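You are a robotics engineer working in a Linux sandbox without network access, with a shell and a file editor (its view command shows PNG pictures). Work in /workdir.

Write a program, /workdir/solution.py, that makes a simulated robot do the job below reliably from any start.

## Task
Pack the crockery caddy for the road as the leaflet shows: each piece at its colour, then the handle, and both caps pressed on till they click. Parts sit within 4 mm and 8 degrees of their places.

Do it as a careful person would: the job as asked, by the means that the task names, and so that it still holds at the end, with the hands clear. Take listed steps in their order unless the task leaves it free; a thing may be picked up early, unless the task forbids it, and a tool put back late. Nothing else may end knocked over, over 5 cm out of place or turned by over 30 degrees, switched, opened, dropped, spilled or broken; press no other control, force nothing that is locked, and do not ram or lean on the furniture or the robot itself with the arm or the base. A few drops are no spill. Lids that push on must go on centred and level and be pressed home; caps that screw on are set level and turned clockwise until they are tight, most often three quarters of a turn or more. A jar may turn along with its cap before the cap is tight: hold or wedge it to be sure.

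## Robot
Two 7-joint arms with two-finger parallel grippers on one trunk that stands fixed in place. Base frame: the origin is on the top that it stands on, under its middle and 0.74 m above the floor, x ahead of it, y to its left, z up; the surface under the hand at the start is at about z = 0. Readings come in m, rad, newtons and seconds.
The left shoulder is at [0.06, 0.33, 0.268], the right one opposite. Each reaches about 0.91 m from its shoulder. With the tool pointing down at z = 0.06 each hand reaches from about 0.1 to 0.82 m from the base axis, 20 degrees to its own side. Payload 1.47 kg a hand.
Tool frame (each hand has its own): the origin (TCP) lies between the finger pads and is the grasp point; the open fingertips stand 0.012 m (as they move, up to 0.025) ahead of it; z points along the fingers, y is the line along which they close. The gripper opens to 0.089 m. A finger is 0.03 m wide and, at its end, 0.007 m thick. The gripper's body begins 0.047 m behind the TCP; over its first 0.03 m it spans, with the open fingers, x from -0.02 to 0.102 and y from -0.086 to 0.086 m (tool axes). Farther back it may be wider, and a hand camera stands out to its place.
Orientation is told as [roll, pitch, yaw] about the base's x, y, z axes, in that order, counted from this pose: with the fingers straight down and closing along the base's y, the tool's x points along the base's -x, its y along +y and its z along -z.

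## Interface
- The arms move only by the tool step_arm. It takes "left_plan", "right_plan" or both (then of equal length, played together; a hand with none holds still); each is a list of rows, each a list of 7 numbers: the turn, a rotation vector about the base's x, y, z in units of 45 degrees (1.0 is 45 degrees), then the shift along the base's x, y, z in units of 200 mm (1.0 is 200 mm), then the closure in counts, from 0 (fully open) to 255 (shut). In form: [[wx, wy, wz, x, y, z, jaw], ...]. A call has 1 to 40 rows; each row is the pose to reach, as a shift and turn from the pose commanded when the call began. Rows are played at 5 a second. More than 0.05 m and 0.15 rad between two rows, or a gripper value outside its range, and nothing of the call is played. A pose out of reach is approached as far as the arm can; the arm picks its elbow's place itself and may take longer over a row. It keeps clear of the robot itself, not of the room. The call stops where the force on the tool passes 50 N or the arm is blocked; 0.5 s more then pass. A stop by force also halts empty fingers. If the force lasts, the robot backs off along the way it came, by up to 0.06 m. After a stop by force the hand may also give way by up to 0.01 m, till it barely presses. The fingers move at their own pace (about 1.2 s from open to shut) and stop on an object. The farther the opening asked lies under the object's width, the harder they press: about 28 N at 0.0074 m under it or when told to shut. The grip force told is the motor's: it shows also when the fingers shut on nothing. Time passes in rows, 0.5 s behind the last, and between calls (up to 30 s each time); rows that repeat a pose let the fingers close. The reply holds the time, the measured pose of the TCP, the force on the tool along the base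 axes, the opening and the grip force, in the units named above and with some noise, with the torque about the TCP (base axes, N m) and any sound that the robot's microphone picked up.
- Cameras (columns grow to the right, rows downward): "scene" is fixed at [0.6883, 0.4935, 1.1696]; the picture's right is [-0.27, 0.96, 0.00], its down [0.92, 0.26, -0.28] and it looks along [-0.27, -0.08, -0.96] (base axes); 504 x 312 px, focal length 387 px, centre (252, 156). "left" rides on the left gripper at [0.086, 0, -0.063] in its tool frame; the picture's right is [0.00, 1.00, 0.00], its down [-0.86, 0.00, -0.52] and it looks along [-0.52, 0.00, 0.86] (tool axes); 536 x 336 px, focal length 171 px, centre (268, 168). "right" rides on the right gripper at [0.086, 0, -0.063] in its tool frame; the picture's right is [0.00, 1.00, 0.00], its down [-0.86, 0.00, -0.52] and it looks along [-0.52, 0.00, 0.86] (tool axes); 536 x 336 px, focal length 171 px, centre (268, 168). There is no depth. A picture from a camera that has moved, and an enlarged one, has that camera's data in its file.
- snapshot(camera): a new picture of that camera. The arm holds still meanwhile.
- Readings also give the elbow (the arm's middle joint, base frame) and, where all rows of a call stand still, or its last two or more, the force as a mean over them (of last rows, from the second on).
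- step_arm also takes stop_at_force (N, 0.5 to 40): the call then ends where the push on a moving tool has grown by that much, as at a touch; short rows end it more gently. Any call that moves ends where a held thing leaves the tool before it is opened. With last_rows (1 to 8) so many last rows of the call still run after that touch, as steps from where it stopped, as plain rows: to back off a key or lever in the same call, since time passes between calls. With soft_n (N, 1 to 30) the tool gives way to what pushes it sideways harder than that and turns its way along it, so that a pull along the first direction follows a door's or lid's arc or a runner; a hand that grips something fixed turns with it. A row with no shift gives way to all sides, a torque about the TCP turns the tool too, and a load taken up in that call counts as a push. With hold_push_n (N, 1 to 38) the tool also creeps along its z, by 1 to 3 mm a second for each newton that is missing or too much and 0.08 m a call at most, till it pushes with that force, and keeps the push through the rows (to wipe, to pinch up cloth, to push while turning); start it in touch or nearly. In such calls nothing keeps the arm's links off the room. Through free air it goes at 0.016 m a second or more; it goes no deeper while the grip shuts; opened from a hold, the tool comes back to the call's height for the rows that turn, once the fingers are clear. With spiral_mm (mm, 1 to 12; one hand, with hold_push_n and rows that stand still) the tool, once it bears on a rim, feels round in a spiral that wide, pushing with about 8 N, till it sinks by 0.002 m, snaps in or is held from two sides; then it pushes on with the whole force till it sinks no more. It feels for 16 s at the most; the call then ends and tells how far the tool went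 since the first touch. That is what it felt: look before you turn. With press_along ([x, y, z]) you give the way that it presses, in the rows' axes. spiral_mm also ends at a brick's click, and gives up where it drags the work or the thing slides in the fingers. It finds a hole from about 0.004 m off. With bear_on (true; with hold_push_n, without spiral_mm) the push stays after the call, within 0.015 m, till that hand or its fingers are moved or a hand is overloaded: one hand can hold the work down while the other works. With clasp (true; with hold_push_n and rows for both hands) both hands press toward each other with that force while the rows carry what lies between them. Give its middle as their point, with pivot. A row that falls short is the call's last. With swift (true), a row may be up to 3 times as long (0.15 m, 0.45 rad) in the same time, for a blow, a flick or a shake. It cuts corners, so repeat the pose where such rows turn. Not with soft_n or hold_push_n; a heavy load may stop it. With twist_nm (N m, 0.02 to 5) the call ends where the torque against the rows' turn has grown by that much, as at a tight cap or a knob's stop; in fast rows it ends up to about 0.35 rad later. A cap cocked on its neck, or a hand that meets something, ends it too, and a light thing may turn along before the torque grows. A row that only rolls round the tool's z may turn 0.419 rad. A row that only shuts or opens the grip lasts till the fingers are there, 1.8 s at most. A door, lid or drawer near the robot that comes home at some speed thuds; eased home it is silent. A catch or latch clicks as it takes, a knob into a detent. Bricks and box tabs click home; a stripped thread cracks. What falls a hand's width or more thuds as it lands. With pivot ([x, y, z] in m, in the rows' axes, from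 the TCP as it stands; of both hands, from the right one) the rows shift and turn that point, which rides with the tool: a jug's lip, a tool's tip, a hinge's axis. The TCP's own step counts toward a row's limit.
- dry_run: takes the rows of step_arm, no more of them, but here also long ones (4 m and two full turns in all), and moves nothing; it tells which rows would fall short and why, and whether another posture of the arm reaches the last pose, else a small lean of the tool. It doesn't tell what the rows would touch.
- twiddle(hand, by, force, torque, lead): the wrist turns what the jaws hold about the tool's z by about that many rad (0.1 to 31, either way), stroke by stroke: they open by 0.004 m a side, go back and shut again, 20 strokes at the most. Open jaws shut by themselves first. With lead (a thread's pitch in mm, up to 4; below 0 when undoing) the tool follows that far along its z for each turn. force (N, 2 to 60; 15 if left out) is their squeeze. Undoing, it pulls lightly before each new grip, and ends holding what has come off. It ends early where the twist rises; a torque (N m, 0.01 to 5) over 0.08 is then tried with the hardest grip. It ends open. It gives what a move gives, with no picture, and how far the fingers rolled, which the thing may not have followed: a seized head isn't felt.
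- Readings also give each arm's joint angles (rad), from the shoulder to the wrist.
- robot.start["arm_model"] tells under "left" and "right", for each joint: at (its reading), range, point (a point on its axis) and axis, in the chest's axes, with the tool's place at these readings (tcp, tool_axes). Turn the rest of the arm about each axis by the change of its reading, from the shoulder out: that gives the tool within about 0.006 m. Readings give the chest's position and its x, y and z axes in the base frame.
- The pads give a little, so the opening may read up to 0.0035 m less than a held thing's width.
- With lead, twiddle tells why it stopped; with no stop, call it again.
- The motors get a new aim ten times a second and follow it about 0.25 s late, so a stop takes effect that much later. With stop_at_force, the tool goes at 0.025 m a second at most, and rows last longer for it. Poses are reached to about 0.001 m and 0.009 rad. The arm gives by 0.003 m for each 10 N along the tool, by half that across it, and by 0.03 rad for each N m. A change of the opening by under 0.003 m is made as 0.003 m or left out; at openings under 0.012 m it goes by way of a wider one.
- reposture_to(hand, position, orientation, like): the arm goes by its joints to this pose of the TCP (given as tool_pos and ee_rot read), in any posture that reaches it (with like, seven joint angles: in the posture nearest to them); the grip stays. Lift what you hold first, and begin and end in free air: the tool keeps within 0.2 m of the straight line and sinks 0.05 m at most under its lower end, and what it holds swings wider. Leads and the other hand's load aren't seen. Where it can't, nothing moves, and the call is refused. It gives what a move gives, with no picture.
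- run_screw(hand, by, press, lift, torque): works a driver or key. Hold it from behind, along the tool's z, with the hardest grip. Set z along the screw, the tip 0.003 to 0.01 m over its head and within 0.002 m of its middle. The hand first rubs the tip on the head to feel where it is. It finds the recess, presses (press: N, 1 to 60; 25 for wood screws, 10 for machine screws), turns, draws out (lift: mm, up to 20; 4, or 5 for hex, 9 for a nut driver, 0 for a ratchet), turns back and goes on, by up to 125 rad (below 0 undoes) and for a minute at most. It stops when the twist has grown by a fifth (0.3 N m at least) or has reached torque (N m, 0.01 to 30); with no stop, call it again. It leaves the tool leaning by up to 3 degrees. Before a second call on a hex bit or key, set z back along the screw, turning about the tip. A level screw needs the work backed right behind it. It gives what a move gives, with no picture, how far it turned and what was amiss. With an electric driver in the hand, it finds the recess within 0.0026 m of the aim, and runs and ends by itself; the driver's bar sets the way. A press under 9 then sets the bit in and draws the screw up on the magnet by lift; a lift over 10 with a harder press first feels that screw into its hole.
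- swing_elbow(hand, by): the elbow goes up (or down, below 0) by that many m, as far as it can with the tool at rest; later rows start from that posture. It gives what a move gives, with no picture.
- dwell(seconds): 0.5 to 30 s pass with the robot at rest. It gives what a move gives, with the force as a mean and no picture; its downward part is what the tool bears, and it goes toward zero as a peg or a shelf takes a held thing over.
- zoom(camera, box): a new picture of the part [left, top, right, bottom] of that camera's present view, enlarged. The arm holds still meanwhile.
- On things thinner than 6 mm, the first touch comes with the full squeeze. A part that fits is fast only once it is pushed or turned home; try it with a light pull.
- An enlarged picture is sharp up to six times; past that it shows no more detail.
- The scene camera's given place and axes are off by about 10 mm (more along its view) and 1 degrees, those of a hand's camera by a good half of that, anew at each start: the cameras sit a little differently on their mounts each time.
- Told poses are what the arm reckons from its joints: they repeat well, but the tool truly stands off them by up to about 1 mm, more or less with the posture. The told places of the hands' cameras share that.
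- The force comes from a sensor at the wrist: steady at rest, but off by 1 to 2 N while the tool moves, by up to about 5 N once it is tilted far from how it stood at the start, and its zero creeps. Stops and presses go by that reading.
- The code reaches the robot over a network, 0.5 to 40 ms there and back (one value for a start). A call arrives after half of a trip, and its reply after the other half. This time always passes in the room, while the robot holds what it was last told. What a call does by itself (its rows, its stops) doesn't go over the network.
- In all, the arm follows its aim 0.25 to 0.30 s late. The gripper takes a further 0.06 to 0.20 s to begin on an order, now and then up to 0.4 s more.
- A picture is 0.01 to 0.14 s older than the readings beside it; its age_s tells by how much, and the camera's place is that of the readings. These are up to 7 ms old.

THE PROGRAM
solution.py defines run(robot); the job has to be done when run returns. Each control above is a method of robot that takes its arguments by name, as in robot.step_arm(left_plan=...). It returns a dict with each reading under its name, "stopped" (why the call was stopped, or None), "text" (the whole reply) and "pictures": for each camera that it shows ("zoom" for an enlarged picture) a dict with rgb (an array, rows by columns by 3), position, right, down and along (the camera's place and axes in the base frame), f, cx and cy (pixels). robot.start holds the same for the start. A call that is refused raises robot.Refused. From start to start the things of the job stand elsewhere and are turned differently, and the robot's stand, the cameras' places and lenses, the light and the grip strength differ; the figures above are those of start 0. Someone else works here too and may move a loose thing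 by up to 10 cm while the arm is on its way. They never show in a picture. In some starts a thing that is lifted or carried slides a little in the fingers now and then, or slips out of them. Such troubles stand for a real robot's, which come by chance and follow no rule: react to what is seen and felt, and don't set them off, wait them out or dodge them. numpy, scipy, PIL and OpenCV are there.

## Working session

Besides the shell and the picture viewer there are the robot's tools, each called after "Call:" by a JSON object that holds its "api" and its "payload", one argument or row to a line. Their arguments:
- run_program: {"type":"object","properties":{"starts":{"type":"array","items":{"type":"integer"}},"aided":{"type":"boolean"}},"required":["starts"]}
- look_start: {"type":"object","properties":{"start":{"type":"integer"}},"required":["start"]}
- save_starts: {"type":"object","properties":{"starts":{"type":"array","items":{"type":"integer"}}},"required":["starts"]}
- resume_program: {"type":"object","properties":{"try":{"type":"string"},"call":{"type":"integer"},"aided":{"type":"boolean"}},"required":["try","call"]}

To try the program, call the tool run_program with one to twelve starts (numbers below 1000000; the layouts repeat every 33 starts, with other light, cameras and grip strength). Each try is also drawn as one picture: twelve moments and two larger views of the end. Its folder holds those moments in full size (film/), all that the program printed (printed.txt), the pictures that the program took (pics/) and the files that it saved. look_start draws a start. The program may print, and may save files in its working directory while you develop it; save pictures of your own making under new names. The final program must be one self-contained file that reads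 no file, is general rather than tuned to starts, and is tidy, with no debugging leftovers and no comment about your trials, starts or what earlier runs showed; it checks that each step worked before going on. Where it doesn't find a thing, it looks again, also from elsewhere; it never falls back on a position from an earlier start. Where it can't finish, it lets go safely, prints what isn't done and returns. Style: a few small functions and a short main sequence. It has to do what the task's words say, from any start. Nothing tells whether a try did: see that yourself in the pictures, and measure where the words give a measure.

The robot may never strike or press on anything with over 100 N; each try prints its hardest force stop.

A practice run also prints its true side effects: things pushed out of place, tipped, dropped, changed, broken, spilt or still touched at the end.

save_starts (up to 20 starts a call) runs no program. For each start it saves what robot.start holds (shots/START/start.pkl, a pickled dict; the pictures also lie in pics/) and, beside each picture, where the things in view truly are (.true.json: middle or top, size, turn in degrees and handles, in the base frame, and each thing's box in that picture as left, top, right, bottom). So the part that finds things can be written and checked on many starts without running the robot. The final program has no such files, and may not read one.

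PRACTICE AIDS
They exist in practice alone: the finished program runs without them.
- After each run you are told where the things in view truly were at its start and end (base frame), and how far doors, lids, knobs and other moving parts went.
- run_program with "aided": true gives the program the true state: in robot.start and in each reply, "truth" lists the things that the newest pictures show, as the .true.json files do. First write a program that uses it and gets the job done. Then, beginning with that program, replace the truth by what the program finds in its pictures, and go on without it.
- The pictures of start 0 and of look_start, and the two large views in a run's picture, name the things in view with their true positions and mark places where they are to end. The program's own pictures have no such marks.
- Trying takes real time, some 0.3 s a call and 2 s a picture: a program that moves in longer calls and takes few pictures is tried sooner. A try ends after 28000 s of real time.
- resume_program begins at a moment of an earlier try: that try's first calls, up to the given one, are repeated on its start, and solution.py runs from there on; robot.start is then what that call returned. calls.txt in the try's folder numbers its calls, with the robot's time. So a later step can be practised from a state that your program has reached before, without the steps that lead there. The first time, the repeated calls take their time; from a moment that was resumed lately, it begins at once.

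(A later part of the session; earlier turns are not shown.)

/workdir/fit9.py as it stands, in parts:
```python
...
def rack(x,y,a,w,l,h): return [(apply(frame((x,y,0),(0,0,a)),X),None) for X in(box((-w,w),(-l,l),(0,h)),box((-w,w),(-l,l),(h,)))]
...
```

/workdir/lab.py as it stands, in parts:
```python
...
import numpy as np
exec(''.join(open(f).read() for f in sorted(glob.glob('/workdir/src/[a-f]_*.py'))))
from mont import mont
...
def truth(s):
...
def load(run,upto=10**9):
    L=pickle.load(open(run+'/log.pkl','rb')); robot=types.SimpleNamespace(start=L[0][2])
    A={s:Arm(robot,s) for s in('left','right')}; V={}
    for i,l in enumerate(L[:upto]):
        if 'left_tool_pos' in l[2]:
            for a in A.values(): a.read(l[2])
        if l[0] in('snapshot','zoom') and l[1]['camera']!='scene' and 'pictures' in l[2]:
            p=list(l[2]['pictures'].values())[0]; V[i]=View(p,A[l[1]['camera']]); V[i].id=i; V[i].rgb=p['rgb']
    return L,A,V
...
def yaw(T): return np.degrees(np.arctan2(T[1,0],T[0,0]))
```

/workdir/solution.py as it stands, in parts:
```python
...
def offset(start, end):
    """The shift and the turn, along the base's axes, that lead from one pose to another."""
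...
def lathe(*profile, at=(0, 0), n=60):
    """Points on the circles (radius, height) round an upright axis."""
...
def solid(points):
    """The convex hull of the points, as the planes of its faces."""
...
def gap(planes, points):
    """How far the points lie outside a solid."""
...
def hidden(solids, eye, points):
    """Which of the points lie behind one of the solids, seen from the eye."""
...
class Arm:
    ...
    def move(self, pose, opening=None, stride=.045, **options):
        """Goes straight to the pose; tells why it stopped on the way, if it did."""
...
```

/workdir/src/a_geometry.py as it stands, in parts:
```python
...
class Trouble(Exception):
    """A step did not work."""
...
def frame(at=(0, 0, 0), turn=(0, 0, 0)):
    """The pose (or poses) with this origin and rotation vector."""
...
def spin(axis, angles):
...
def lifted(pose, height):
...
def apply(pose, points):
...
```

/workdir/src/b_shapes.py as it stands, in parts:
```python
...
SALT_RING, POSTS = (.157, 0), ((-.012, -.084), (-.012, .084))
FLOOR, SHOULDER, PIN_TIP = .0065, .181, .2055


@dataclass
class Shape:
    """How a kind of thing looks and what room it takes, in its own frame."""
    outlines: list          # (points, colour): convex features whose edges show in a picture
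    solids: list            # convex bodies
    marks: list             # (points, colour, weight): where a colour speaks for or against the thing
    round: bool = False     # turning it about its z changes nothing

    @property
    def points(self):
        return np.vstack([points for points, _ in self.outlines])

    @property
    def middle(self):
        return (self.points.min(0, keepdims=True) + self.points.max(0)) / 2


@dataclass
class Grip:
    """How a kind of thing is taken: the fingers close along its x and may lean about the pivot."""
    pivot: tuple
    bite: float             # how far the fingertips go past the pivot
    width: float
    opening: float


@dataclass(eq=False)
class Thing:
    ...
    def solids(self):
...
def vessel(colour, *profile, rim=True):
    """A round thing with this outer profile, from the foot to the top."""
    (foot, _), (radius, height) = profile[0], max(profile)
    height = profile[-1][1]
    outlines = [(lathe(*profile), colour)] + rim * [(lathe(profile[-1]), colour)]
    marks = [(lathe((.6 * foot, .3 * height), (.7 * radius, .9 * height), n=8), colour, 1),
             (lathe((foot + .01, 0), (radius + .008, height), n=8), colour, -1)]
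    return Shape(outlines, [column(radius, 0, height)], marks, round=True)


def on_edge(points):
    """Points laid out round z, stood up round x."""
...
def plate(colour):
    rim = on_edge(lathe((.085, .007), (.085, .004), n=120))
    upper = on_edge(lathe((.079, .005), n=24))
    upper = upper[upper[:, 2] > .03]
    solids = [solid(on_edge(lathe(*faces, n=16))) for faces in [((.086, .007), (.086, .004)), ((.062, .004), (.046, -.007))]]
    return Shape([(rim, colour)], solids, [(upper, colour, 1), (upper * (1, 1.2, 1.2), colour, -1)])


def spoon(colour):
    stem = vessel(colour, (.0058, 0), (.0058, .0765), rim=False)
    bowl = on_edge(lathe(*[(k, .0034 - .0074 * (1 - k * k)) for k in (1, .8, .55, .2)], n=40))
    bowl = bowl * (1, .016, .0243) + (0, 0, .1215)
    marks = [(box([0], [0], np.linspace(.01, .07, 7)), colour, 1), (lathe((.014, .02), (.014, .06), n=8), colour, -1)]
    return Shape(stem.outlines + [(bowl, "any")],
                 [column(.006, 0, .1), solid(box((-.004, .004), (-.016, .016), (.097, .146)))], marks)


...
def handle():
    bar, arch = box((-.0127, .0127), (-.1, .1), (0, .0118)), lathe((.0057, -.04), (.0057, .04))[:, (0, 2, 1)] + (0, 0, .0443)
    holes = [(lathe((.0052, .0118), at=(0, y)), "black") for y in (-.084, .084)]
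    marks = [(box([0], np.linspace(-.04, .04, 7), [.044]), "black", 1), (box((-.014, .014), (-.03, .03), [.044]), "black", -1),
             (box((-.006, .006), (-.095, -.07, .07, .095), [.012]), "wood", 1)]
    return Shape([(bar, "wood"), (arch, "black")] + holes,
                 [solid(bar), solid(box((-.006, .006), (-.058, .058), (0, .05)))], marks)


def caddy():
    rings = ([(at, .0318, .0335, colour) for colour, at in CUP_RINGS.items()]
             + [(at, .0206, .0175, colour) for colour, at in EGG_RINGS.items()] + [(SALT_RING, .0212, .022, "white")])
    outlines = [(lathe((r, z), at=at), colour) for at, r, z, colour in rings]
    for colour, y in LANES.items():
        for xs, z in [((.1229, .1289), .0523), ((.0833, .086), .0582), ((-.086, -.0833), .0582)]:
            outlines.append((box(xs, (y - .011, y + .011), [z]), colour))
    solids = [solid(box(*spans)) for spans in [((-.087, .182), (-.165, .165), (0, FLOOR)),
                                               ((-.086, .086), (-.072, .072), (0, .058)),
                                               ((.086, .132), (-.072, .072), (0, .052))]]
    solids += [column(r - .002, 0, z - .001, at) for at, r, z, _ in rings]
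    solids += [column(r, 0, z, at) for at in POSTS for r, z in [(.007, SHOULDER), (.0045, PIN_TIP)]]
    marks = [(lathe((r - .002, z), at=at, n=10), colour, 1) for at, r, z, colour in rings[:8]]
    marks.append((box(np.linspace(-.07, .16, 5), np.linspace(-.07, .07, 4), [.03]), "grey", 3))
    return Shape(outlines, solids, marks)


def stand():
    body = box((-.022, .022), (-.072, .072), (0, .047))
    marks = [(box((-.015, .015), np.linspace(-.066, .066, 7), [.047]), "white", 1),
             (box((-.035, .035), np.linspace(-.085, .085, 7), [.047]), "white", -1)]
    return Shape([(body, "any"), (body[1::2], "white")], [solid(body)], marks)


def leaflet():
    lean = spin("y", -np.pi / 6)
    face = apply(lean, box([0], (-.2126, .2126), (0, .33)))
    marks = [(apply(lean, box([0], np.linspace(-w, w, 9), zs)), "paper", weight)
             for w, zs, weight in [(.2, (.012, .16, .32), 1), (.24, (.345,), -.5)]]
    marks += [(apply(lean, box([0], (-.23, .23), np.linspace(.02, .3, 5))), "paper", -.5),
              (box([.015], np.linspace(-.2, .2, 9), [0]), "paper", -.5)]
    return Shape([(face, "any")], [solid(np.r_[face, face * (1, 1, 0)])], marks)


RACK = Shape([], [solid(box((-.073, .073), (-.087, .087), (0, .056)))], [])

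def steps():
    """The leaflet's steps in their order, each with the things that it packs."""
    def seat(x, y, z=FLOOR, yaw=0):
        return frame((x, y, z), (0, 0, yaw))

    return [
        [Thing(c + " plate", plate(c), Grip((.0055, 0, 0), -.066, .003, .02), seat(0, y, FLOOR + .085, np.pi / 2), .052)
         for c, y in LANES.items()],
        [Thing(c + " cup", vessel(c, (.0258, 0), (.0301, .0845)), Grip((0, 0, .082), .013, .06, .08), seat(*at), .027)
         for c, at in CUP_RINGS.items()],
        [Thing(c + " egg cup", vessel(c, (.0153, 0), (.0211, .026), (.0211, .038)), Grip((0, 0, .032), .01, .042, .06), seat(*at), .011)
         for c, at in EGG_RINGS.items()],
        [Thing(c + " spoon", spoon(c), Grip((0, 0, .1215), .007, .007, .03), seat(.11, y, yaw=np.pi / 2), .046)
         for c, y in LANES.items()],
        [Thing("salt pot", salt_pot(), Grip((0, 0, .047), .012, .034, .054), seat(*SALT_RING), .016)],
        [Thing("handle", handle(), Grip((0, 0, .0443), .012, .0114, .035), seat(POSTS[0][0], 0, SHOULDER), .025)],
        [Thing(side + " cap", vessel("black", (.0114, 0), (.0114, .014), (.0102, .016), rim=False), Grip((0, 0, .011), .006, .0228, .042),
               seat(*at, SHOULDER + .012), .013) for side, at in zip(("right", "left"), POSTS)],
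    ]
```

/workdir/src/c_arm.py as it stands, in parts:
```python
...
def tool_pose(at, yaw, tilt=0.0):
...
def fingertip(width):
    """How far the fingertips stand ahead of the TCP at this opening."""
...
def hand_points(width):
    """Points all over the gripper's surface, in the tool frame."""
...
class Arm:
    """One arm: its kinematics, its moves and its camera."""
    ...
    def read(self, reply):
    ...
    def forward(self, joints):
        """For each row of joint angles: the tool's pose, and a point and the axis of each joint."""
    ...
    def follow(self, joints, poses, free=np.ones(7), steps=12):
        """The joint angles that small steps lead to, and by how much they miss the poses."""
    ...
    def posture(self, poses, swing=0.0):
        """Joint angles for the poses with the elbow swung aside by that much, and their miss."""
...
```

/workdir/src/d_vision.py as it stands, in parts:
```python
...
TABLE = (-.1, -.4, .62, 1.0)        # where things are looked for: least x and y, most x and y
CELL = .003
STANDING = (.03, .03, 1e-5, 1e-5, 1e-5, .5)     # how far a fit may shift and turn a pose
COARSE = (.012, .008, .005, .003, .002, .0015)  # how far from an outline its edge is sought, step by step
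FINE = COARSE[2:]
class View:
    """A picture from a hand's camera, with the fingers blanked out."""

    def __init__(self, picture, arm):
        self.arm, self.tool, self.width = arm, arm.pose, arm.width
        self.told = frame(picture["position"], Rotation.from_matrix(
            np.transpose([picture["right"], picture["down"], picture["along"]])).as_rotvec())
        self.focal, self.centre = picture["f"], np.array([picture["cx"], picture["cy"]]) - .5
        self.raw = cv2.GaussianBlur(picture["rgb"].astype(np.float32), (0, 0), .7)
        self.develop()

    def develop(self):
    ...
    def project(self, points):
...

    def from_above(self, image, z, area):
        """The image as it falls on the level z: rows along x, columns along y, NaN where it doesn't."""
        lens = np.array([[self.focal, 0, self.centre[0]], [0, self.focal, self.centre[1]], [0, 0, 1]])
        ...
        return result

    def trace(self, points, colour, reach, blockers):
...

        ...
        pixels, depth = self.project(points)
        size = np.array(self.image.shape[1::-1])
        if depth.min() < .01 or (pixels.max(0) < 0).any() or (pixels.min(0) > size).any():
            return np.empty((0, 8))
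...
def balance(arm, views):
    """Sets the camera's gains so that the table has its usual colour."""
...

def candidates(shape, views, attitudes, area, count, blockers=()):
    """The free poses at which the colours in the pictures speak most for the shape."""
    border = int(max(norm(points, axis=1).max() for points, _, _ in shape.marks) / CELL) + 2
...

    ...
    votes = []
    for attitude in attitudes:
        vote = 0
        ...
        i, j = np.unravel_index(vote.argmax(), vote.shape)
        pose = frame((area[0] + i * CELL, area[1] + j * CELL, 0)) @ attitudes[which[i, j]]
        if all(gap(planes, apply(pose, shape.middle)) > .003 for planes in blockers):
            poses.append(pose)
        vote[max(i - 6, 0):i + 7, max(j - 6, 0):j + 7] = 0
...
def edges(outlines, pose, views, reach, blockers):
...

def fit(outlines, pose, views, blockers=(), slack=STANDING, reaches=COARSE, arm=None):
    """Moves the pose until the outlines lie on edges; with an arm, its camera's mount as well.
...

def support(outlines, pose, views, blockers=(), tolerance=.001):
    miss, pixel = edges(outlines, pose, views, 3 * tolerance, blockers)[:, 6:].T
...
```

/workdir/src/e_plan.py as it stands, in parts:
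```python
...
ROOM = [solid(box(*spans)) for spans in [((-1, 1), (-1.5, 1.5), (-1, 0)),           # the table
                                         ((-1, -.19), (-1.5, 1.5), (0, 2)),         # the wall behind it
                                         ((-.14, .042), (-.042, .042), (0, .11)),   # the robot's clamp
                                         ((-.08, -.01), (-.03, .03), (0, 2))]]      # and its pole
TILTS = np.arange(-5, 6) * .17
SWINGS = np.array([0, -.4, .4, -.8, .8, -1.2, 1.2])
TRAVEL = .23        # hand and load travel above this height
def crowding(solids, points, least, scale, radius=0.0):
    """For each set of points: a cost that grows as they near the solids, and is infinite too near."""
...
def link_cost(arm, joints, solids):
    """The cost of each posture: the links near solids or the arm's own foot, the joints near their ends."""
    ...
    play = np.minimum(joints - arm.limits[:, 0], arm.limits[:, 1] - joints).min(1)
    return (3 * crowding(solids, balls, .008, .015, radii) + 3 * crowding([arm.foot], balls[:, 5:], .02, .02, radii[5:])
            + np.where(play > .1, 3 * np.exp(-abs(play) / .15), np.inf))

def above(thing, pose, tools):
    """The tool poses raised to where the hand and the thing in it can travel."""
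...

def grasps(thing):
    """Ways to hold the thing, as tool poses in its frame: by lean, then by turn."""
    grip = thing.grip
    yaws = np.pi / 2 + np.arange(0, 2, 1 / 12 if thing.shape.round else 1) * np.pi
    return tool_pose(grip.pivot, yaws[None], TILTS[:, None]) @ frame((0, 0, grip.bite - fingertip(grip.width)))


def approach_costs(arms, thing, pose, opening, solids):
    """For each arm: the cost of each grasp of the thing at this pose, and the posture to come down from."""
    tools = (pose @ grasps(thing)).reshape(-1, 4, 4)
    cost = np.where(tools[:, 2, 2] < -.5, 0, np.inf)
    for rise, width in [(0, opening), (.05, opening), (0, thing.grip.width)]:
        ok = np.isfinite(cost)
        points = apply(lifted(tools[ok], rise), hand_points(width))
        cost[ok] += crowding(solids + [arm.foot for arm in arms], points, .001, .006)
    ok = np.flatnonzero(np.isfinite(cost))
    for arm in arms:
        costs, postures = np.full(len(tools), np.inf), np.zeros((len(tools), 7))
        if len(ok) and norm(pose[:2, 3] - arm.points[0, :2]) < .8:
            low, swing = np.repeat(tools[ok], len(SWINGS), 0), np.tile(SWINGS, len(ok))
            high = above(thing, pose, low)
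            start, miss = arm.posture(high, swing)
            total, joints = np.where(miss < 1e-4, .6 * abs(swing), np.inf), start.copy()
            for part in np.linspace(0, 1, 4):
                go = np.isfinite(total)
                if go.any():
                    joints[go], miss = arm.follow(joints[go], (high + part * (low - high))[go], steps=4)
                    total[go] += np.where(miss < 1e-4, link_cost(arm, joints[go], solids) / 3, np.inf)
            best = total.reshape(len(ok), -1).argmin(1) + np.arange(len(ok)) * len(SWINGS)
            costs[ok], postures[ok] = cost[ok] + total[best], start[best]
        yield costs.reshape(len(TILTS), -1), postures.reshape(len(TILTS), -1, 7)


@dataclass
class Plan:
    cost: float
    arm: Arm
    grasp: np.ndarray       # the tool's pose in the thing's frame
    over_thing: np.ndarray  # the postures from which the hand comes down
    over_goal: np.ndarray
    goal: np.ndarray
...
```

```bash
cd /workdir && python - <<'E'
p='src/b_shapes.py'; s=open(p).read()
s=s.replace('''    round: bool = False     # turning it about its z changes nothing
''','''    alike: np.ndarray = None    # the turns that leave it as it is
''')
s=s.replace("marks, round=True)","marks, ROUND)")
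s=s.replace("FLOOR, SHOULDER, PIN_TIP = .0065, .181, .2055\n","FLOOR, SHOULDER, PIN_TIP = .0065, .181, .2055\nROUND, LEANS = spin(\"z\", np.arange(24) * np.pi / 12), np.arange(-5, 6) * .17\n")
s=s.replace("(upper * (1, 1.2, 1.2), colour, -1)])","(upper * (1, 1.2, 1.2), colour, -1)], spin(\"x\", LEANS))")
s=s.replace("(.097, .146)))], marks)","(.097, .146)))], marks, ROUND[:1])")
s=s.replace("(0, .05)))], marks)","(0, .05)))], marks, ROUND[::12])")
s=s.replace('''    width: float
    opening: float
''','''    width: float
    opening: float
    leans: tuple = tuple(LEANS)
    sides: tuple = (0,)     # the turns about z from which the hand may come
''')
s=s.replace("Grip((.0055, 0, 0), -.066, .003, .02)","Grip((.0055, 0, 0), -.064, .003, .02, (0,), (0, np.pi))")
s=s.replace("Grip((0, 0, .1215), .007, .007, .03)","Grip((0, 0, .1215), .007, .007, .03, sides=(0, np.pi))")
open(p,'w').write(s)

p='src/e_plan.py'; s=open(p).read()
s=s[:s.index('def grasps(thing)')].replace("TILTS = np.arange(-5, 6) * .17\n","")+'''def grasps(thing):
    """Ways to hold the thing, as tool poses in its frame."""
    grip = thing.grip
    tools = tool_pose(grip.pivot, np.add(grip.sides, np.pi / 2)[:, None], np.array([grip.leans]))
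    return tools.reshape(-1, 4, 4) @ frame((0, 0, grip.bite - fingertip(grip.width)))


def approach_costs(arms, thing, pose, holds, opening, solids):
    """For each arm: the cost of each hold, turned in all ways that are alike, and the posture to come down from."""
    tools = (pose @ thing.shape.alike @ holds[:, None]).reshape(-1, 4, 4)
    cost = np.where(tools[:, 2, 2] < -.5, 2 + 2 * tools[:, 2, 2], np.inf)
    for rise, width in [(0, opening), (.05, opening), (0, thing.grip.width)]:
        ok = np.isfinite(cost)
        cost[ok] += crowding(solids, apply(lifted(tools[ok], rise), hand_points(width)), .001, .006)
    for arm in arms:
        costs, postures = cost.copy(), np.zeros((len(tools), 7))
        ok = np.isfinite(cost) & (norm(pose[:2, 3] - arm.points[0, :2]) < .8)
        costs[~ok] = np.inf
        if ok.any():
            low, swing = np.repeat(tools[ok], len(SWINGS), 0), np.tile(SWINGS, ok.sum())
            high = above(thing, pose, low)
            start, miss = arm.posture(high, swing)
            total, joints = np.where(miss < 1e-4, .6 * abs(swing), np.inf), start.copy()
            for part in np.linspace(0, 1, 4):
                go = np.isfinite(total)
                if go.any():
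                    joints[go], miss = arm.follow(joints[go], (high + part * (low - high))[go], steps=4)
                    total[go] += np.where(miss < 1e-4, link_cost(arm, joints[go], solids) / 3, np.inf)
            best = total.reshape(ok.sum(), -1).argmin(1) + np.arange(ok.sum()) * len(SWINGS)
            costs[ok], postures[ok] = cost[ok] + total[best], start[best]
        yield costs.reshape(len(holds), -1), postures.reshape(len(holds), -1, 7)


@dataclass
class Approach:
    """A way to bring an arm's hand to a pose: straight down from a posture."""
    cost: float
    arm: Arm
    posture: np.ndarray
    hold: np.ndarray        # the tool's pose in the thing's frame


def plan_take(arms, thing, goal, solids, busy):
    """The best way to take the thing so that it can be set down at the goal."""
    holds, ways = grasps(thing), []
    takes = approach_costs(arms, thing, thing.pose, holds, thing.grip.opening, solids)
    puts = approach_costs(arms, thing, goal, holds, thing.grip.loose, solids)
    for arm, (take, postures), (put, _) in zip(arms, takes, puts):
        cost = take + put.min(1, keepdims=True) + (arm is not busy)
        i, j = np.unravel_index(cost.argmin(), cost.shape)
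        ways.append(Approach(cost[i, j], arm, postures[i, j], thing.shape.alike[j] @ holds[i]))
    return min(ways, key=lambda way: way.cost)


def plan_put(arm, thing, hold, goal, solids):
    """The best way to set down at the goal a thing that is held like that."""
    (cost, postures), = approach_costs([arm], thing, goal, hold[None], thing.grip.loose, solids)
    j = cost.argmin()
    return Approach(cost[0, j], arm, postures[0, j], thing.shape.alike[j] @ hold)


def route(arm, end, points, solids):
    """Postures that lead the arm, and these points of its tool frame, freely to the end posture."""
    def cost(way):
        joints = np.vstack([np.linspace(a, b, 12)[1:] for a, b in zip(way, way[1:])])
        crowded = crowding(solids, apply(arm.forward(joints)[0], points), .004, .012) + link_cost(arm, joints, solids)
        return crowded.max() + abs(np.diff(way, axis=0)).sum()

    direct = np.linspace(arm.joints, end, 3)
    ways = [direct[::2]]
    for rise in (.04, .08, .14, .2):
        raised = arm.follow(direct, lifted(arm.forward(direct)[0], rise))[0]
        ways += [np.r_[direct[:1], via, direct[2:]] for via in (raised[1:2], raised)]
    costs = [cost(way) for way in ways]
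    if np.isinf(min(costs)):
        raise Trouble("there is no free way for the arm")
    way = ways[np.argmin(costs)]
    return [stop for a, b in zip(way, way[1:]) for stop in np.linspace(a, b, int(abs(b - a)[:3].max()) + 2)[1:]]
'''
open(p,'w').write(s)

p='src/b_shapes.py'; s=open(p).read()
s=s.replace('''    sides: tuple = (0,)     # the turns about z from which the hand may come
''','''    sides: tuple = (0,)     # the turns about z from which the hand may come

    @property
    def loose(self):
        """The opening that lets it go."""
        return max(self.width + .007, .014)
''')
open(p,'w').write(s)

p='src/d_vision.py'; s=open(p).read()
a=s.index('def fit('); b=s.index('def support(')
s=s[:a]+'''def fit(outlines, pose, views, blockers=(), slack=STANDING, reaches=COARSE, about=None, arm=None):
    """Moves the pose until the outlines lie on edges; with an arm, its camera's mount as well.

    The slack is told in the frame about, by default the pose's own."""
    slack = np.r_[slack, np.full(6 * bool(arm), .02)]
    total, pivot = np.zeros(len(slack)), np.eye(4) if about is None else inv(pose) @ about
    for reach in reaches:
        rates, misses = [], []
        for view in views:
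            rows = edges(outlines, pose, [view], reach, blockers)
            rows = rows[np.isfinite(rows[:, 6])]
            spots, normals = rows[:, :3], rows[:, 3:6]
            frames = [(1, pose @ pivot)] + [(-1, view.pose)] * bool(arm)
            rates.append(np.hstack([sign * part @ at[:3, :3] for sign, at in frames
                                    for part in (normals, np.cross(spots - at[:3, 3], normals))]))
            misses.append(rows[:, 6:])
        rates, (miss, pixel) = np.vstack(rates), np.vstack(misses).T
        noise, step = np.hypot(pixel, .0005), np.zeros(len(slack))
        for scale in (reach, reach / 2, reach / 4, reach / 6, reach / 6):
            weight = 1 / noise ** 2 / (1 + ((miss - rates @ step) / np.maximum(scale, pixel / 2)) ** 2)
            step = np.linalg.solve(rates.T * weight @ rates + np.diag(slack ** -2), rates.T @ (weight * miss) - total / slack ** 2)
        pose, total = pose @ pivot @ frame(step[:3], step[3:6]) @ inv(pivot), total + step
        if arm:
            arm.mount = arm.mount @ frame(step[6:9], step[9:])
    return pose


'''+s[b:]
open(p,'w').write(s)
E
cat > t3.py <<'E'
from lab import *
for s in map(int,sys.argv[1:]):
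    robot=types.SimpleNamespace(start=pickle.load(open(f'shots/{s}/start.pkl','rb'))); arms=[Arm(robot,'left'),Arm(robot,'right')]
    W=pickle.load(open(f'v/world{s}.pkl','rb')); T=truth(s); S=steps(); parts=[t for g in S for t in g]
    for t in parts:
        t.pose=W[t.name]
        if 'spoon' in t.name: t.pose=frame(t.pose[:3,3],(0,0,np.radians(T[t.name]['yaw'])))
    fixed=[Thing(n,f(),pose=W[n]) for n,f in(('caddy',caddy),('leaflet',leaflet),('stand',stand))]
    c=np.mean([t.pose[:3,3] for t in S[0]],0); fixed.append(Thing('rack',RACK,pose=frame((c[0],c[1],0),(0,0,np.radians(yaw(S[0][0].pose))))))
    print('start',s); busy=arms[0]; busy.joints=busy.posture(tool_pose((.38,.42,.3),-1.3)[None])[0][0]; arms[1].joints=arms[1].posture(tool_pose((.4,-.45,.36),-2.8)[None])[0][0]
    for t in parts:
        t0=time.time(); goal=W['caddy']@t.seat
        sol=ROOM+[a.foot for a in arms]+[x for k in fixed+parts if k is not t for x in k.solids()]
        p=plan_take(arms,t,goal,sol,busy); busy=p.arm; q=plan_put(p.arm,t,p.hold,goal,sol)
        def ty(T): return round(np.degrees(np.arctan2(-T[0,1],T[1,1]))), round(np.degrees(np.arcsin(T[2,0])))
        r=[]
        if p.cost<99:
          for w,pts in((p,hand_points(t.grip.opening)),(q,np.r_[hand_points(t.grip.width),apply(inv(p.hold),t.shape.points)])):
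            try: r.append(len(route(busy,w.posture,pts,sol)))
            except Trouble: r.append(None)
            busy.joints=w.posture
        if p.cost>6 or None in r or os.environ.get('A'): print('  %-14s'%t.name,t.pose[:2,3].round(2),'%.1f'%p.cost,p.arm.side,'yaw,tilt',ty(t.pose@p.hold),ty(goal@q.hold),'j3',p.posture[2].round(1),q.posture[2].round(1),r,'%.1fs'%(time.time()-t0))
        t.pose=goal
E
python - <<'E'
p='/workdir/src/e_plan.py'; s=open(p).read()
s=s.replace('''    return (3 * crowding(solids, balls, .008, .015, radii) + 3 * crowding([arm.foot], balls[:, 5:], .02, .02, radii[5:])
''','''    others = [planes for planes in solids if planes is not arm.foot]
    return (3 * crowding(others, balls, .008, .015, radii) + 3 * crowding([arm.foot], balls[:, 5:], .02, .02, radii[5:])
''')
open(p,'w').write(s)
E
A=1 python t3.py 1; python t3.py 0 3 4 5 7 9 11
```

```text
start 1
  red plate      [0.25 0.03] 1.9 left yaw,tilt (-169, 0) (-180, -29) j3 0.0 0.0 [2, 1] 0.5s
  yellow plate   [ 0.27 -0.04] 1.7 left yaw,tilt (-169, 0) (-180, -29) j3 0.0 0.0 [1, 2] 0.5s
  green plate    [0.25 0.07] 1.2 left yaw,tilt (-169, 0) (-180, -29) j3 0.0 0.0 [1, 2] 0.5s
  blue plate     [ 0.26 -0.  ] 1.2 left yaw,tilt (-169, 0) (-180, -39) j3 0.0 0.0 [2, 2] 0.4s
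  red cup        [0.51 0.67] 1.4 left yaw,tilt (-86, -29) (75, -29) j3 0.0 0.0 [1, 2] 1.7s
  blue cup       [0.41 0.8 ] 6.0 left yaw,tilt (-47, -19) (-105, -19) j3 0.0 0.0 [3, 2] 1.3s
  yellow cup     [0.33 0.54] 1.9 left yaw,tilt (140, -29) (150, -29) j3 0.0 0.0 [1, 1] 1.8s
  green cup      [0.29 0.7 ] 2.2 left yaw,tilt (-101, -29) (-135, -29) j3 0.0 0.0 [2, 1] 1.7s
  red egg cup    [0.44 0.09] 1.0 left yaw,tilt (90, 0) (150, 0) j3 0.0 0.0 [2, 1] 4.2s
  yellow egg cup [ 0.45 -0.08] 2.7 left yaw,tilt (152, -19) (165, -19) j3 0.0 0.0 [2, 1] 3.1s
  green egg cup  [ 0.39 -0.19] 2.5 left yaw,tilt (18, -19) (-165, -19) j3 0.0 0.0 [1, 2] 2.6s
  blue egg cup   [ 0.4  -0.01] 1.2 left yaw,tilt (-176, -10) (-165, -10) j3 0.0 0.0 [2, 1] 3.1s
  red spoon      [0.51 0.6 ] 0.8 left yaw,tilt (7, -19) (-180, -19) j3 0.0 0.0 [1, 1] 0.4s
  yellow spoon   [0.2  0.51] 2.4 left yaw,tilt (-101, -10) (-180, -10) j3 0.0 0.0 [2, 2] 0.4s
  green spoon    [0.25 0.61] 2.2 left yaw,tilt (126, -10) (-180, -10) j3 0.0 0.0 [1, 1] 0.4s
  blue spoon     [0.38 0.64] 2.0 left yaw,tilt (-178, -10) (-180, -10) j3 0.0 0.0 [1, 1] 0.4s
  salt pot       [0.25 0.82] 3.8 left yaw,tilt (168, -29) (-180, -29) j3 0.0 0.0 [1, 2] 1.4s
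  handle         [0.52 0.3 ] 1.5 left yaw,tilt (-91, -29) (90, -29) j3 0.0 -0.4 [1, 2] 0.8s
  right cap      [0.41 0.5 ] 6.3 left yaw,tilt (89, 10) (-90, 10) j3 0.0 -0.4 [2, 2] 1.5s
  left cap       [0.49 0.43] 6.6 left yaw,tilt (-180, -10) (-120, -10) j3 0.0 0.4 [2, 1] 1.7s
start 0
  red spoon      [0.14 0.42] inf left yaw,tilt (142, -49) (-180, -49) j3 0.0 0.0 [] 0.2s
  left cap       [0.49 0.49] 6.6 left yaw,tilt (177, -10) (-120, -10) j3 0.0 0.4 [2, 2] 1.2s
start 3
  left cap       [0.53 0.41] 6.5 left yaw,tilt (179, -10) (-120, -10) j3 0.0 0.4 [2, 2] 1.4s
start 4
  green spoon    [0.   0.49] 6.6 left yaw,tilt (84, 10) (176, 10) j3 0.4 -0.4 [4, 6] 0.5s
  left cap       [0.44 0.44] 11.0 left yaw,tilt (-154, -10) (-124, -10) j3 0.0 0.4 [2, 1] 1.2s
start 5
  green cup      [0.33 0.64] inf left yaw,tilt (90, -49) (90, -49) j3 0.0 0.0 [] 1.6s
  left cap       [0.4  0.51] 7.7 left yaw,tilt (-104, -10) (-120, -10) j3 0.0 0.4 [2, 1] 1.5s
start 7
  left cap       [0.52 0.43] 7.8 left yaw,tilt (178, -10) (-105, -10) j3 0.0 0.4 [2, 2] 1.6s
start 9
  right cap      [0.51 0.47] 8.0 left yaw,tilt (-170, -10) (90, -10) j3 0.0 -0.4 [4, 2] 1.7s
  left cap       [0.44 0.5 ] 7.6 left yaw,tilt (-92, 0) (-90, 0) j3 0.0 0.4 [2, 1] 1.5s
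start 11
  green cup      [0.12 0.44] 6.3 left yaw,tilt (-112, -39) (-150, -39) j3 0.0 0.0 [2, 1] 1.2s
  left cap       [0.5  0.61] 6.5 left yaw,tilt (-179, -10) (-120, -10) j3 0.0 0.4 [2, 2] 1.2s
```

```bash
cd /workdir && python - <<'E'
from lab import *
print([ (round(truth(s)['red plate']['yaw']),truth(s)['red plate']['tilt']) for s in range(20)])
YAWS=spin('z',np.arange(36)*np.pi/18)
for s in (0,1,3,4,5,7,9,11):
    L,A,V=load(f'runs/006_start{s}'); C=Thing('caddy',caddy()); T=truth(s); W=pickle.load(open(f'v/world{s}.pkl','rb'))
    for side,a in A.items():
        vs=[v for v in V.values() if v.arm is a]; t=time.time()
        balance(a,vs)
        C.pose=fit(C.shape.outlines,W['caddy'],vs,reaches=(.02,.015)+COARSE,arm=a); [v.develop() for v in vs]
    pickle.dump({k:(a.gain,a.mount) for k,a in A.items()},open(f'v/cal{s}.pkl','wb'))
    views=list(V.values()); out=[]
    S=steps(); parts=[t for g in S for t in g]
    for t in parts: t.pose=W[t.name]
    for t in S[3]:
        bl=[x for k in parts if k is not t for x in k.solids()]
        sc=np.array([support(t.shape.outlines[1:],t.pose@y,views,bl,.0015) for y in ROUND])
        ps=[fit(t.shape.outlines,t.pose@ROUND[(sc.argmax()+k)%24],views,bl,reaches=FINE) for k in(0,12)]
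        su=[support(t.shape.outlines[1:],p,views,bl) for p in ps]
        out.append('%4d %.2f %.2f'%((yaw(ps[np.argmax(su)])-T[t.name]['yaw']+180)%360-180,max(su),min(su)))
    print(s,out)
E
```

```text
[(97, 86), (100, 86), (96, 86), (99, 86), (81, 86), (108, 86), (77, 86), (76, 86), (88, 86), (77, 86), (98, 86), (69, 86), (96, 86), (53, 86), (94, 86), (113, 86), (66, 86), (100, 86), (104, 86), (120, 86)]
0 ['   1 0.66 0.18', '   0 0.70 0.30', '   0 0.69 0.27', '   0 0.75 0.38']
1 ['   0 0.76 0.50', '   0 0.79 0.28', '   0 0.69 0.23', '   0 0.75 0.34']
3 ['   0 0.79 0.28', '   0 0.74 0.24', '   0 0.72 0.41', '   0 0.75 0.41']
4 ['   0 0.71 0.37', '   0 0.80 0.26', '   0 0.59 0.34', '   0 0.75 0.22']
5 ['   0 0.73 0.39', '   0 0.78 0.24', '   0 0.75 0.31', '   0 0.83 0.40']
7 ['   1 0.72 0.27', '   2 0.66 0.38', '   0 0.75 0.38', '   0 0.68 0.30']
9 ['   0 0.77 0.40', '   0 0.65 0.21', '   1 0.68 0.30', '   0 0.67 0.26']
11 ['   0 0.75 0.31', '   0 0.67 0.20', '   0 0.72 0.25', '  -2 0.66 0.30']
```

```bash
cd /workdir && python - <<'E'
p='src/b_shapes.py'; s=open(p).read()
s=s.replace('''    alike: np.ndarray = None    # the turns that leave it as it is
''','''    rests: np.ndarray       # the attitudes in which it is looked for
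    alike: np.ndarray = None    # the turns that leave it as it is
    doubts: np.ndarray = None   # the turns that only leave its first outline as it is
    slack: tuple = STANDING     # how far a fit may shift and turn it
''')
s=s.replace('''ROUND, LEANS = spin("z", np.arange(24) * np.pi / 12), np.arange(-5, 6) * .17
''','''ROUND, YAWS = (spin("z", np.arange(n) * 2 * np.pi / n) for n in (24, 36))
UPRIGHT, LEANS = ROUND[:1], tuple(np.arange(-5, 6) * .17)
STANDING = (.03, .03, 1e-5, 1e-5, 1e-5, .5)
''')
s=s.replace("leans: tuple = tuple(LEANS)","leans: tuple = LEANS")
s=s.replace("marks, ROUND)","marks, UPRIGHT, ROUND)")
s=s.replace('''    return Shape([(rim, colour)], solids, [(upper, colour, 1), (upper * (1, 1.2, 1.2), colour, -1)], spin("x", LEANS))
''','''    return Shape([(rim, colour), (np.r_[rim, foot], colour)], solids,
                 [(upper, colour, 1), (upper * (1, 1.2, 1.2), colour, -1)], lifted(YAWS[:18], .089),
                 alike=spin("x", np.arange(36) * np.pi / 18),
                 doubts=frame([(0, 0, 0), (.011, 0, 0)], [(0, 0, 0), (0, 0, np.pi)]), slack=(.03, .03, .002, 1e-5, .1, .5))
''')
s=s.replace('''    rim = on_edge(lathe((.085, .007), (.085, .004), n=120))
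''','''    rim, foot = on_edge(lathe((.085, .007), (.085, .004), n=120)), on_edge(lathe((.046, -.007)))
''')
s=s.replace("(.097, .146)))], marks, ROUND[:1])","(.097, .146)))],\n                 marks, UPRIGHT, UPRIGHT, doubts=ROUND, slack=(.03, .03, .002, 1e-5, 1e-5, .5))")
s=s.replace("(0, .05)))], marks, ROUND[::12])","(0, .05)))], marks, YAWS[:18], ROUND[::12])")
s=s.replace("    return Shape(outlines, solids, marks)\n","    return Shape(outlines, solids, marks, YAWS)\n")
s=s.replace('[solid(body)], marks)','[solid(body)], marks, YAWS[:18])').replace('face * (1, 1, 0)])], marks)','face * (1, 1, 0)])], marks, YAWS)')
s=s.replace("(0, .056)))], [])","(0, .056)))], [], UPRIGHT)")
open(p,'w').write(s)

p='src/d_vision.py'; s=open(p).read()
s=s.replace("STANDING = (.03, .03, 1e-5, 1e-5, 1e-5, .5)     # how far a fit may shift and turn a pose\n","")
s=s.replace('''    def __init__(self, picture, arm):
        self.arm, self.tool, self.width = arm, arm.pose, arm.width
''','''    def __init__(self, picture, arm, wide):
        self.arm, self.tool, self.width, self.wide = arm, arm.pose, arm.width, wide
''')
s=s.replace('''    def from_above(''','''    @property
    def size(self):
        return np.array(self.raw.shape[1::-1])

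    def shows(self, points, blockers=()):
        """The share of the points that are in sight."""
        pixels, depth = self.project(points)
        inside = (depth > .02) & (pixels > 0).all(1) & (pixels < self.size - 1).all(1)
        clear = np.isfinite(self.image[pixels[inside, 1].astype(int), pixels[inside, 0].astype(int), 0])
        return (clear & ~hidden(blockers, self.pose[:3, 3], points[inside])).sum() / len(points)

    def box_round(self, points):
        """The part of the picture to enlarge so as to see these points."""
        pixels = np.clip(self.project(points)[0], 0, self.size)
        half = self.size / 2 * np.clip(((np.ptp(pixels, axis=0) + 24) / self.size).max(), .2, .9)
        middle = np.clip((pixels.min(0) + pixels.max(0)) / 2, half, self.size - half)
        return np.r_[middle - half, middle + half].tolist()

    def from_above(''')
s=s.replace('''        size = np.array(self.image.shape[1::-1])
''','').replace("(pixels.min(0) > size)","(pixels.min(0) > self.size)")
s=s.replace("def candidates(shape, views, attitudes, area, count, blockers=()):\n    \"\"\"The free poses","def candidates(shape, views, area, blockers, count=4):\n    \"\"\"The free poses")
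s=s.replace("for attitude in attitudes:","for attitude in shape.rests:").replace("@ attitudes[which[i, j]]","@ shape.rests[which[i, j]]")
s=s.replace("        if all(gap(planes, apply(pose, shape.middle)) > .003 for planes in blockers):\n","        if is_free(shape, pose, blockers):\n")
s=s.replace('''def candidates(''','''def is_free(shape, pose, blockers):
    return all(gap(planes, apply(pose, shape.middle)) > .003 for planes in blockers)


def candidates(''')
s+='''
def search(shape, views, blockers, area):
    """The pose within the area at which the pictures show the shape best, and how well they do."""
    wide = [view for view in views if view.wide]
    plain = shape.outlines if shape.doubts is None else shape.outlines[:1]
    reaches = (.03, .02) * (norm(shape.middle) > .15) + COARSE
    poses = [fit(plain, pose, wide, blockers, shape.slack, reaches) for pose in candidates(shape, wide, area, blockers)]
    poses = [pose for pose in poses if is_free(shape, pose, blockers)]
    if not poses:
        return None, 0
    pose = max(poses, key=lambda pose: support(plain, pose, wide, blockers))
    if shape.doubts is not None:
        pose = max(pose @ shape.doubts, key=lambda pose: support(shape.outlines[1:], pose, views, blockers, .0015))
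        twins = pose @ shape.doubts[::len(shape.doubts) // 2]
        pose = max((fit(shape.outlines, twin, views, blockers, shape.slack, FINE) for twin in twins),
                   key=lambda pose: support(shape.outlines[1:], pose, views, blockers))
    return pose, support(shape.outlines, pose, wide, blockers)
'''
s=s.replace("(.03, .02) * (norm(shape.middle) > .15)","(.03, .02) * bool(norm(shape.middle) > .15)")
open(p,'w').write(s)
p='lab.py'; s=open(p).read()
s=s.replace("V[i]=View(p,A[l[1]['camera']]);","V[i]=View(p,A[l[1]['camera']],l[0]=='snapshot');").replace("exec(''.join","def note(*a): print(*[np.round(x,4) if isinstance(x,(np.ndarray,float)) else x for x in a])\nexec(''.join")
open(p,'w').write(s)
E
cat > src/f_cell.py <<'E'


# ---------------------------------------------------------------- the work

PARKED = dict(left=tool_pose((.33, .70, .36), -1.9), right=tool_pose((.40, -.45, .36), -2.8))
LOOKOUTS = dict(right=[((.36, -.12, .28), -2.9, .1), ((.30, .10, .28), -4.5, 0), ((.33, .20, .28), -3.0, -.2),
                       ((.28, .22, .28), -1.4, .35), ((.27, .12, .28), .2, 0), ((.25, -.05, .30), -1.5, .2)],
                left=[((.28, .72, .32), -1.57, .2), ((.42, .62, .30), -3.14, 0), ((.38, .47, .30), -4.7, 0),
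                      ((.40, .18, .30), -4.7, 0), ((.42, 0, .30), -3.6, 0), ((.43, .30, .28), -3.14, 0),
                      ((.38, .42, .30), -1.3, 0)])
TILES = ([20, 0, 288, 168], [248, 0, 516, 168], [134, 110, 402, 278])
IN_HAND = (.005, .001, .005, .03, .1, .05)      # how far a held thing may be off, in the tool frame
FOUND = .33                                     # the least support for a thing that is there


class Cell:
    """The robot, and what it knows of the things on the table."""

    def __init__(self, robot):
        self.robot = robot
        self.arms = [Arm(robot, side) for side in LOOKOUTS]
        self.arm = self.arms[1]     # the one at work; the other is parked
        self.steps = steps()
        self.caddy, self.rack = Thing("caddy", caddy()), Thing("plate rack", RACK)
        self.parts = [thing for step in self.steps for thing in step]
        self.sought = [Thing("leaflet", leaflet()), Thing("spoon stand", stand())] + self.parts

    def blockers(self, *but):
        things = [self.caddy, self.rack] + self.sought
        return [arm.foot for arm in self.arms] + [planes for thing in things
                                                  if thing.pose is not None and thing not in but for planes in thing.solids()]

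    def goal(self, thing):
        return self.caddy.pose @ thing.seat

    def look(self, *subjects, boxes=()):
        """A picture from the working hand, and enlargements of these sets of points."""
        arm = self.arm
        wide = View(self.robot.snapshot(camera=arm.side)["pictures"][arm.side], arm, True)
        boxes = list(boxes) + [wide.box_round(points) for points in subjects if wide.shows(points) > .1]
        return [wide] + [View(self.robot.zoom(camera=arm.side, box=b)["pictures"]["zoom"], arm, False) for b in boxes]

    def travel(self, posture, load=np.empty((0, 3)), but=None):
        points = np.r_[hand_points(self.arm.opening), load]
        for stop in route(self.arm, posture, points, ROOM + self.blockers(but)):
            if self.arm.swing(stop):
                raise Trouble("the arm was stopped on its way")

    def go(self, pose):
        self.travel(self.arm.posture(pose[None])[0][0])

    def use(self, arm):
        if arm is not self.arm:
            self.go(PARKED[self.arm.side])
            self.arm = arm

    def survey(self):
        """Calibrates both cameras on the caddy and finds all things."""
        views = []
        for arm in self.arms:
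            arm.move(lifted(arm.pose, max(0, .37 - arm.pose[2, 3])))
        for arm in self.arms:
            self.use(arm)
            own = []
            for lookout in LOOKOUTS[arm.side]:
                self.go(tool_pose(*lookout))
                own += self.look(boxes=TILES)
            balance(arm, own)
            pose = candidates(self.caddy.shape, [view for view in own if view.wide], TABLE, [], 1)[0]
            self.caddy.pose = fit(self.caddy.shape.outlines, pose, own, reaches=(.02, .015) + COARSE, arm=arm)
            for view in own:
                view.develop()
            views += own
        for thing in self.sought:
            pose, score = search(thing.shape, views, self.blockers(thing), TABLE)
            if score < FOUND:
                note("not found", thing.name, score)
                continue
            thing.pose = pose
        plates = np.array([thing.pose for thing in self.steps[0] if thing.pose is not None])
        self.rack.pose = frame(plates[:, :3, 3].mean(0) * (1, 1, 0), (0, 0, np.arctan2(*plates[0, 1::-1, 0])))

    def sight(self, thing, views):
        """Corrects the thing's pose by the pictures; tells by how much."""
        blockers = self.blockers(thing)
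        pose = fit(thing.shape.outlines, thing.pose, views, blockers, thing.shape.slack, COARSE[1:])
        score = support(thing.shape.outlines, pose, views, blockers)
        note("  sight", (pose[:3, 3] - thing.pose[:3, 3]) * 1000, score)
        if score < FOUND * .6:
            raise Trouble("it is not where it was")
        thing.pose = pose

    def measure_hold(self, thing, hold, views):
        arm = self.arm
        pose = fit(thing.shape.outlines, arm.pose @ inv(hold), views, self.blockers(thing), IN_HAND, COARSE[1:], about=arm.pose)
        change = inv(arm.pose) @ pose @ hold
        note("  hold", change[:3, 3] * 1000, np.degrees(offset(np.eye(4), change)[1]), support(thing.shape.outlines, pose, views, self.blockers(thing)))
        thing.pose = pose
        return inv(pose) @ arm.pose

    def take(self, thing):
        way = plan_take(self.arms, thing, self.goal(thing), ROOM + self.blockers(thing), self.arm)
        note(thing.name, way.cost, way.arm.side, "tilt", np.degrees(np.arcsin((thing.pose @ way.hold)[2, 0])))
        if np.isinf(way.cost):
            raise Trouble("there is no room to take it")
        self.use(way.arm)
        arm, hold = way.arm, way.hold
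        arm.grip(thing.grip.opening)
        self.travel(way.posture)
        if arm.move(lifted(thing.pose @ hold, thing.shape.depth(hold) + .02), stop_at_force=8):
            raise Trouble("the hand met something")
        self.sight(thing, self.look(apply(thing.pose, thing.shape.points)))
        arm.move(lifted(thing.pose @ hold, thing.shape.depth(hold) + .01))
        if arm.move(thing.pose @ hold, stop_at_force=6):
            raise Trouble("the fingers met something")
        arm.grip(0)
        note("  width", arm.width, thing.grip.width, arm.force)
        if not -.005 < arm.width - thing.grip.width < .004:
            raise Trouble("the grip is wrong")
        hold = inv(thing.pose) @ arm.pose
        top = above(thing, thing.pose, arm.pose)
        arm.move(lifted(arm.pose, .03), stride=.01)
        arm.move(top)
        return self.measure_hold(thing, hold, self.look(apply(arm.pose @ inv(hold), thing.shape.points)))

    def put(self, thing, hold):
        arm, goal = self.arm, self.goal(thing)
        way = plan_put(arm, thing, hold, goal, ROOM + self.blockers(thing))
        if np.isinf(way.cost):
            raise Trouble("there is no room to set it down")
        self.travel(way.posture, apply(inv(hold), thing.shape.points), thing)
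        hold = way.hold
        if arm.move(lifted(goal @ hold, thing.entry + .015), stop_at_force=8):
            raise Trouble("it met something")
        for attempt in range(3):
            thing.pose = arm.pose @ inv(hold)
            points = apply(thing.pose, thing.shape.points)
            views = self.look(points, np.r_[points, apply(goal, thing.shape.points)])
            hold = self.measure_hold(thing, hold, views)
            mouth = lifted(self.goal(thing), thing.entry)
            local = fit(self.caddy.shape.outlines, self.caddy.pose, views, self.blockers(), (.002, .002, .001, .005, .005, .005), FINE, about=mouth)
            shift = (local @ inv(self.caddy.pose) @ mouth)[:3, 3] - mouth[:3, 3]
            note("  caddy", shift * 1000, support(self.caddy.shape.outlines, local, views, self.blockers()))
            goal = frame(shift * (1, 1, 0)) @ self.goal(thing)
            arm.move(lifted(goal @ hold, thing.entry + .005), stride=.005)
            stopped = arm.move(lifted(goal @ hold, -.002), stride=.002, stop_at_force=5)
            miss = arm.pose[:3, 3] - (goal @ hold)[:3, 3]
            note("  down", miss * 1000, arm.force, stopped)
            if miss[2] < .003:
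                break
            arm.move(lifted(goal @ hold, thing.entry + .015), stride=.01)
        arm.grip(thing.grip.loose)
        top = above(thing, goal, arm.pose)
        arm.move(lifted(arm.pose, thing.shape.depth(hold) + .015), stride=.01)
        views = self.look(apply(goal, thing.shape.points))
        thing.pose = fit(thing.shape.outlines, goal, views, self.blockers(thing), (.003, .003, .003, .05, .05, .1), COARSE[1:])
        note("  seated", offset(goal, thing.pose)[0] * 1000, np.degrees(offset(goal, thing.pose)[1]), support(thing.shape.outlines, thing.pose, views, self.blockers(thing)))
        thing.pose = goal
        arm.move(top)


def run(robot):
    cell = Cell(robot)
    cell.survey()
    for thing in cell.parts:
        cell.put(thing, cell.take(thing))
E
python - <<'E'
p='/workdir/src/b_shapes.py'; s=open(p).read()
s=s.replace('''        return (self.points.min(0, keepdims=True) + self.points.max(0)) / 2
''','''        return (self.points.min(0, keepdims=True) + self.points.max(0)) / 2

    def depth(self, hold):
        return .035
''')
open(p,'w').write(s)
E
cat > src/dev.py <<'E'


# ================================================================ practice logging
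import pickle as _pickle, time as _time, traceback as _tb
_LOG = []
_NOTES = []
def note(*a):
    def f(x):
        if isinstance(x, np.ndarray): return '[' + ' '.join('%.1f' % v if abs(x).max() > .99 else '%.3f' % v for v in x.ravel()) + ']'
        return '%.3f' % x if isinstance(x, (float, np.floating)) else str(x)
    _NOTES.append('%4d ' % (len(_LOG) - 1) + ' '.join(map(f, a)))
class _Spy:
    def __init__(s, robot):
        s._r = robot; s.start = robot.start; s.Refused = robot.Refused
        _LOG.append(('start', {}, robot.start, _time.time()))
    def __getattr__(s, name):
        f = getattr(s._r, name)
        def call(**k):
            try:
                r = f(**k)
            except s._r.Refused as e:
                _LOG.append((name, k, {'refused': str(e)}, _time.time())); print('REFUSED', len(_LOG) - 1, name, str(e)[:200]); raise
            _LOG.append((name, k, r, _time.time()))
            return r
        return call
_run = run
def run(robot):
    try:
        _run(_Spy(robot))
    except Exception:
        print(_tb.format_exc()[-700:])
    finally:
        _pickle.dump(_LOG, open('log.pkl', 'wb'))
        open('notes.txt', 'w').write('\n'.join(_NOTES) + '\n')
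        print('real s', round(_time.time() - _LOG[0][3]), 'cpu s', round(_time.process_time()), 'calls', len(_LOG))
E
cat > build.sh <<'E'
#!/bin/bash
cd /workdir
if [ "$1" = final ]; then cat src/[a-f]_*.py | grep -v '^ *note(' > solution.py; else cat src/[a-f]_*.py src/dev.py > solution.py; fi
python -c "import ast;ast.parse(open('solution.py').read())" && wc -l solution.py
E
chmod +x build.sh; ./build.sh
cat > t.py <<'E'
from lab import *
for s in map(int,sys.argv[1:]):
    L,A,V=load(f'runs/006_start{s}'); T=truth(s); W=pickle.load(open(f'v/world{s}.pkl','rb'))
    for k,(g,m) in pickle.load(open(f'v/cal{s}.pkl','rb')).items(): A[k].gain,A[k].mount=g,m
    views=list(V.values()); [v.develop() for v in views]
    c=Cell(types.SimpleNamespace(start=L[0][2])); c.caddy.pose=W['caddy']; t0=time.time(); o=[]
    for th in c.sought:
        pose,sc=search(th.shape,views,c.blockers(th),TABLE); th.pose=pose; n=th.name
        if n in T:
            e=(pose[:3,3]-T[n]['centre'])*1000; dy=(yaw(pose)-T[n]['yaw']+180)%360-180 if th.shape.doubts is not None else 0
            if 'plate' in n: o.append((n,e.round(1),round(dy),round(np.degrees(np.arcsin(pose[2,0])),1)))
            elif abs(e[:2]).max()>2 or abs(dy)>4: o.append((n,e.round(1),round(dy)))
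        if sc<.45: o.append((n,round(sc,2)))
    print(s,round(time.time()-t0),*o,sep='\n   ')
E
python t.py 0 4
```

```text
933 solution.py
0
   17
   ('red plate', array([ 0.2,  0. , -0.2]), 0, np.float64(3.5))
   ('red plate', np.float64(0.44))
   ('yellow plate', array([ 0.7,  0.9, -0.6]), 0, np.float64(3.8))
   ('green plate', array([-0.2, -0.4, -0.3]), 0, np.float64(3.5))
   ('blue plate', array([-1. , 11.8,  0.5]), 180, np.float64(-4.0))
4
   16
   ('red plate', array([-0.4, -1. ,  0. ]), 0, np.float64(3.2))
   ('red plate', np.float64(0.39))
   ('yellow plate', array([-0.4, -1.7, -0.1]), 0, np.float64(2.7))
   ('yellow plate', np.float64(0.41))
   ('green plate', array([-0.4, -1.8,  0.3]), 0, np.float64(2.6))
   ('blue plate', array([ 0.2, -0.2, -0.5]), 0, np.float64(3.8))
   ('red cup', np.float64(0.42))
   ('yellow cup', np.float64(0.41))
   ('yellow egg cup', np.float64(0.41))
```

```bash
cd /workdir && python - <<'E'
p='/workdir/src/b_shapes.py'; s=open(p).read()
s=s.replace('''
    def depth(self, hold):
        return .035
''','')
s=s.replace('''                 alike=spin("x", np.arange(36) * np.pi / 18),
                 doubts=frame([(0, 0, 0), (.011, 0, 0)], [(0, 0, 0), (0, 0, np.pi)]), slack=(.03, .03, .002, 1e-5, .1, .5))
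''','''                 alike=spin("x", np.arange(36) * np.pi / 18), slack=(.03, .03, .002, 1e-5, .1, .5))
''')
open(p,'w').write(s)
p='/workdir/src/f_cell.py'; s=open(p).read()
s=s.replace("thing.shape.depth(hold) + .02","NEAR").replace("thing.shape.depth(hold) + .01)","NEAR - .005)").replace("thing.shape.depth(hold) + .015","NEAR")
s=s.replace("FOUND = .33 ","NEAR = .05      # the hand looks from this far above its grasp\nFOUND = .33 ")
open(p,'w').write(s)
E
./build.sh; python t.py 0 4 | head -30
```

```text
930 solution.py
0
   16
   ('red plate', array([0.1, 0.1, 0.3]), 0, np.float64(3.6))
   ('yellow plate', array([ 0.4,  0.6, -0. ]), 0, np.float64(3.5))
   ('green plate', array([-0.2, -1. ,  0.1]), 0, np.float64(3.1))
   ('blue plate', array([ 0.3, -0.4,  0.2]), 0, np.float64(2.9))
4
   15
   ('red plate', array([-0.5, -2.1,  0.9]), 0, np.float64(2.3))
   ('red plate', np.float64(0.41))
   ('yellow plate', array([-0.2, -1.7,  0.4]), 0, np.float64(2.5))
   ('yellow plate', np.float64(0.42))
   ('green plate', array([-0.5, -1.3,  0.4]), 0, np.float64(3.2))
   ('blue plate', array([ 0.6,  0.6, -0.3]), 0, np.float64(4.4))
   ('red cup', np.float64(0.42))
   ('yellow cup', np.float64(0.41))
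   ('yellow egg cup', np.float64(0.41))
```

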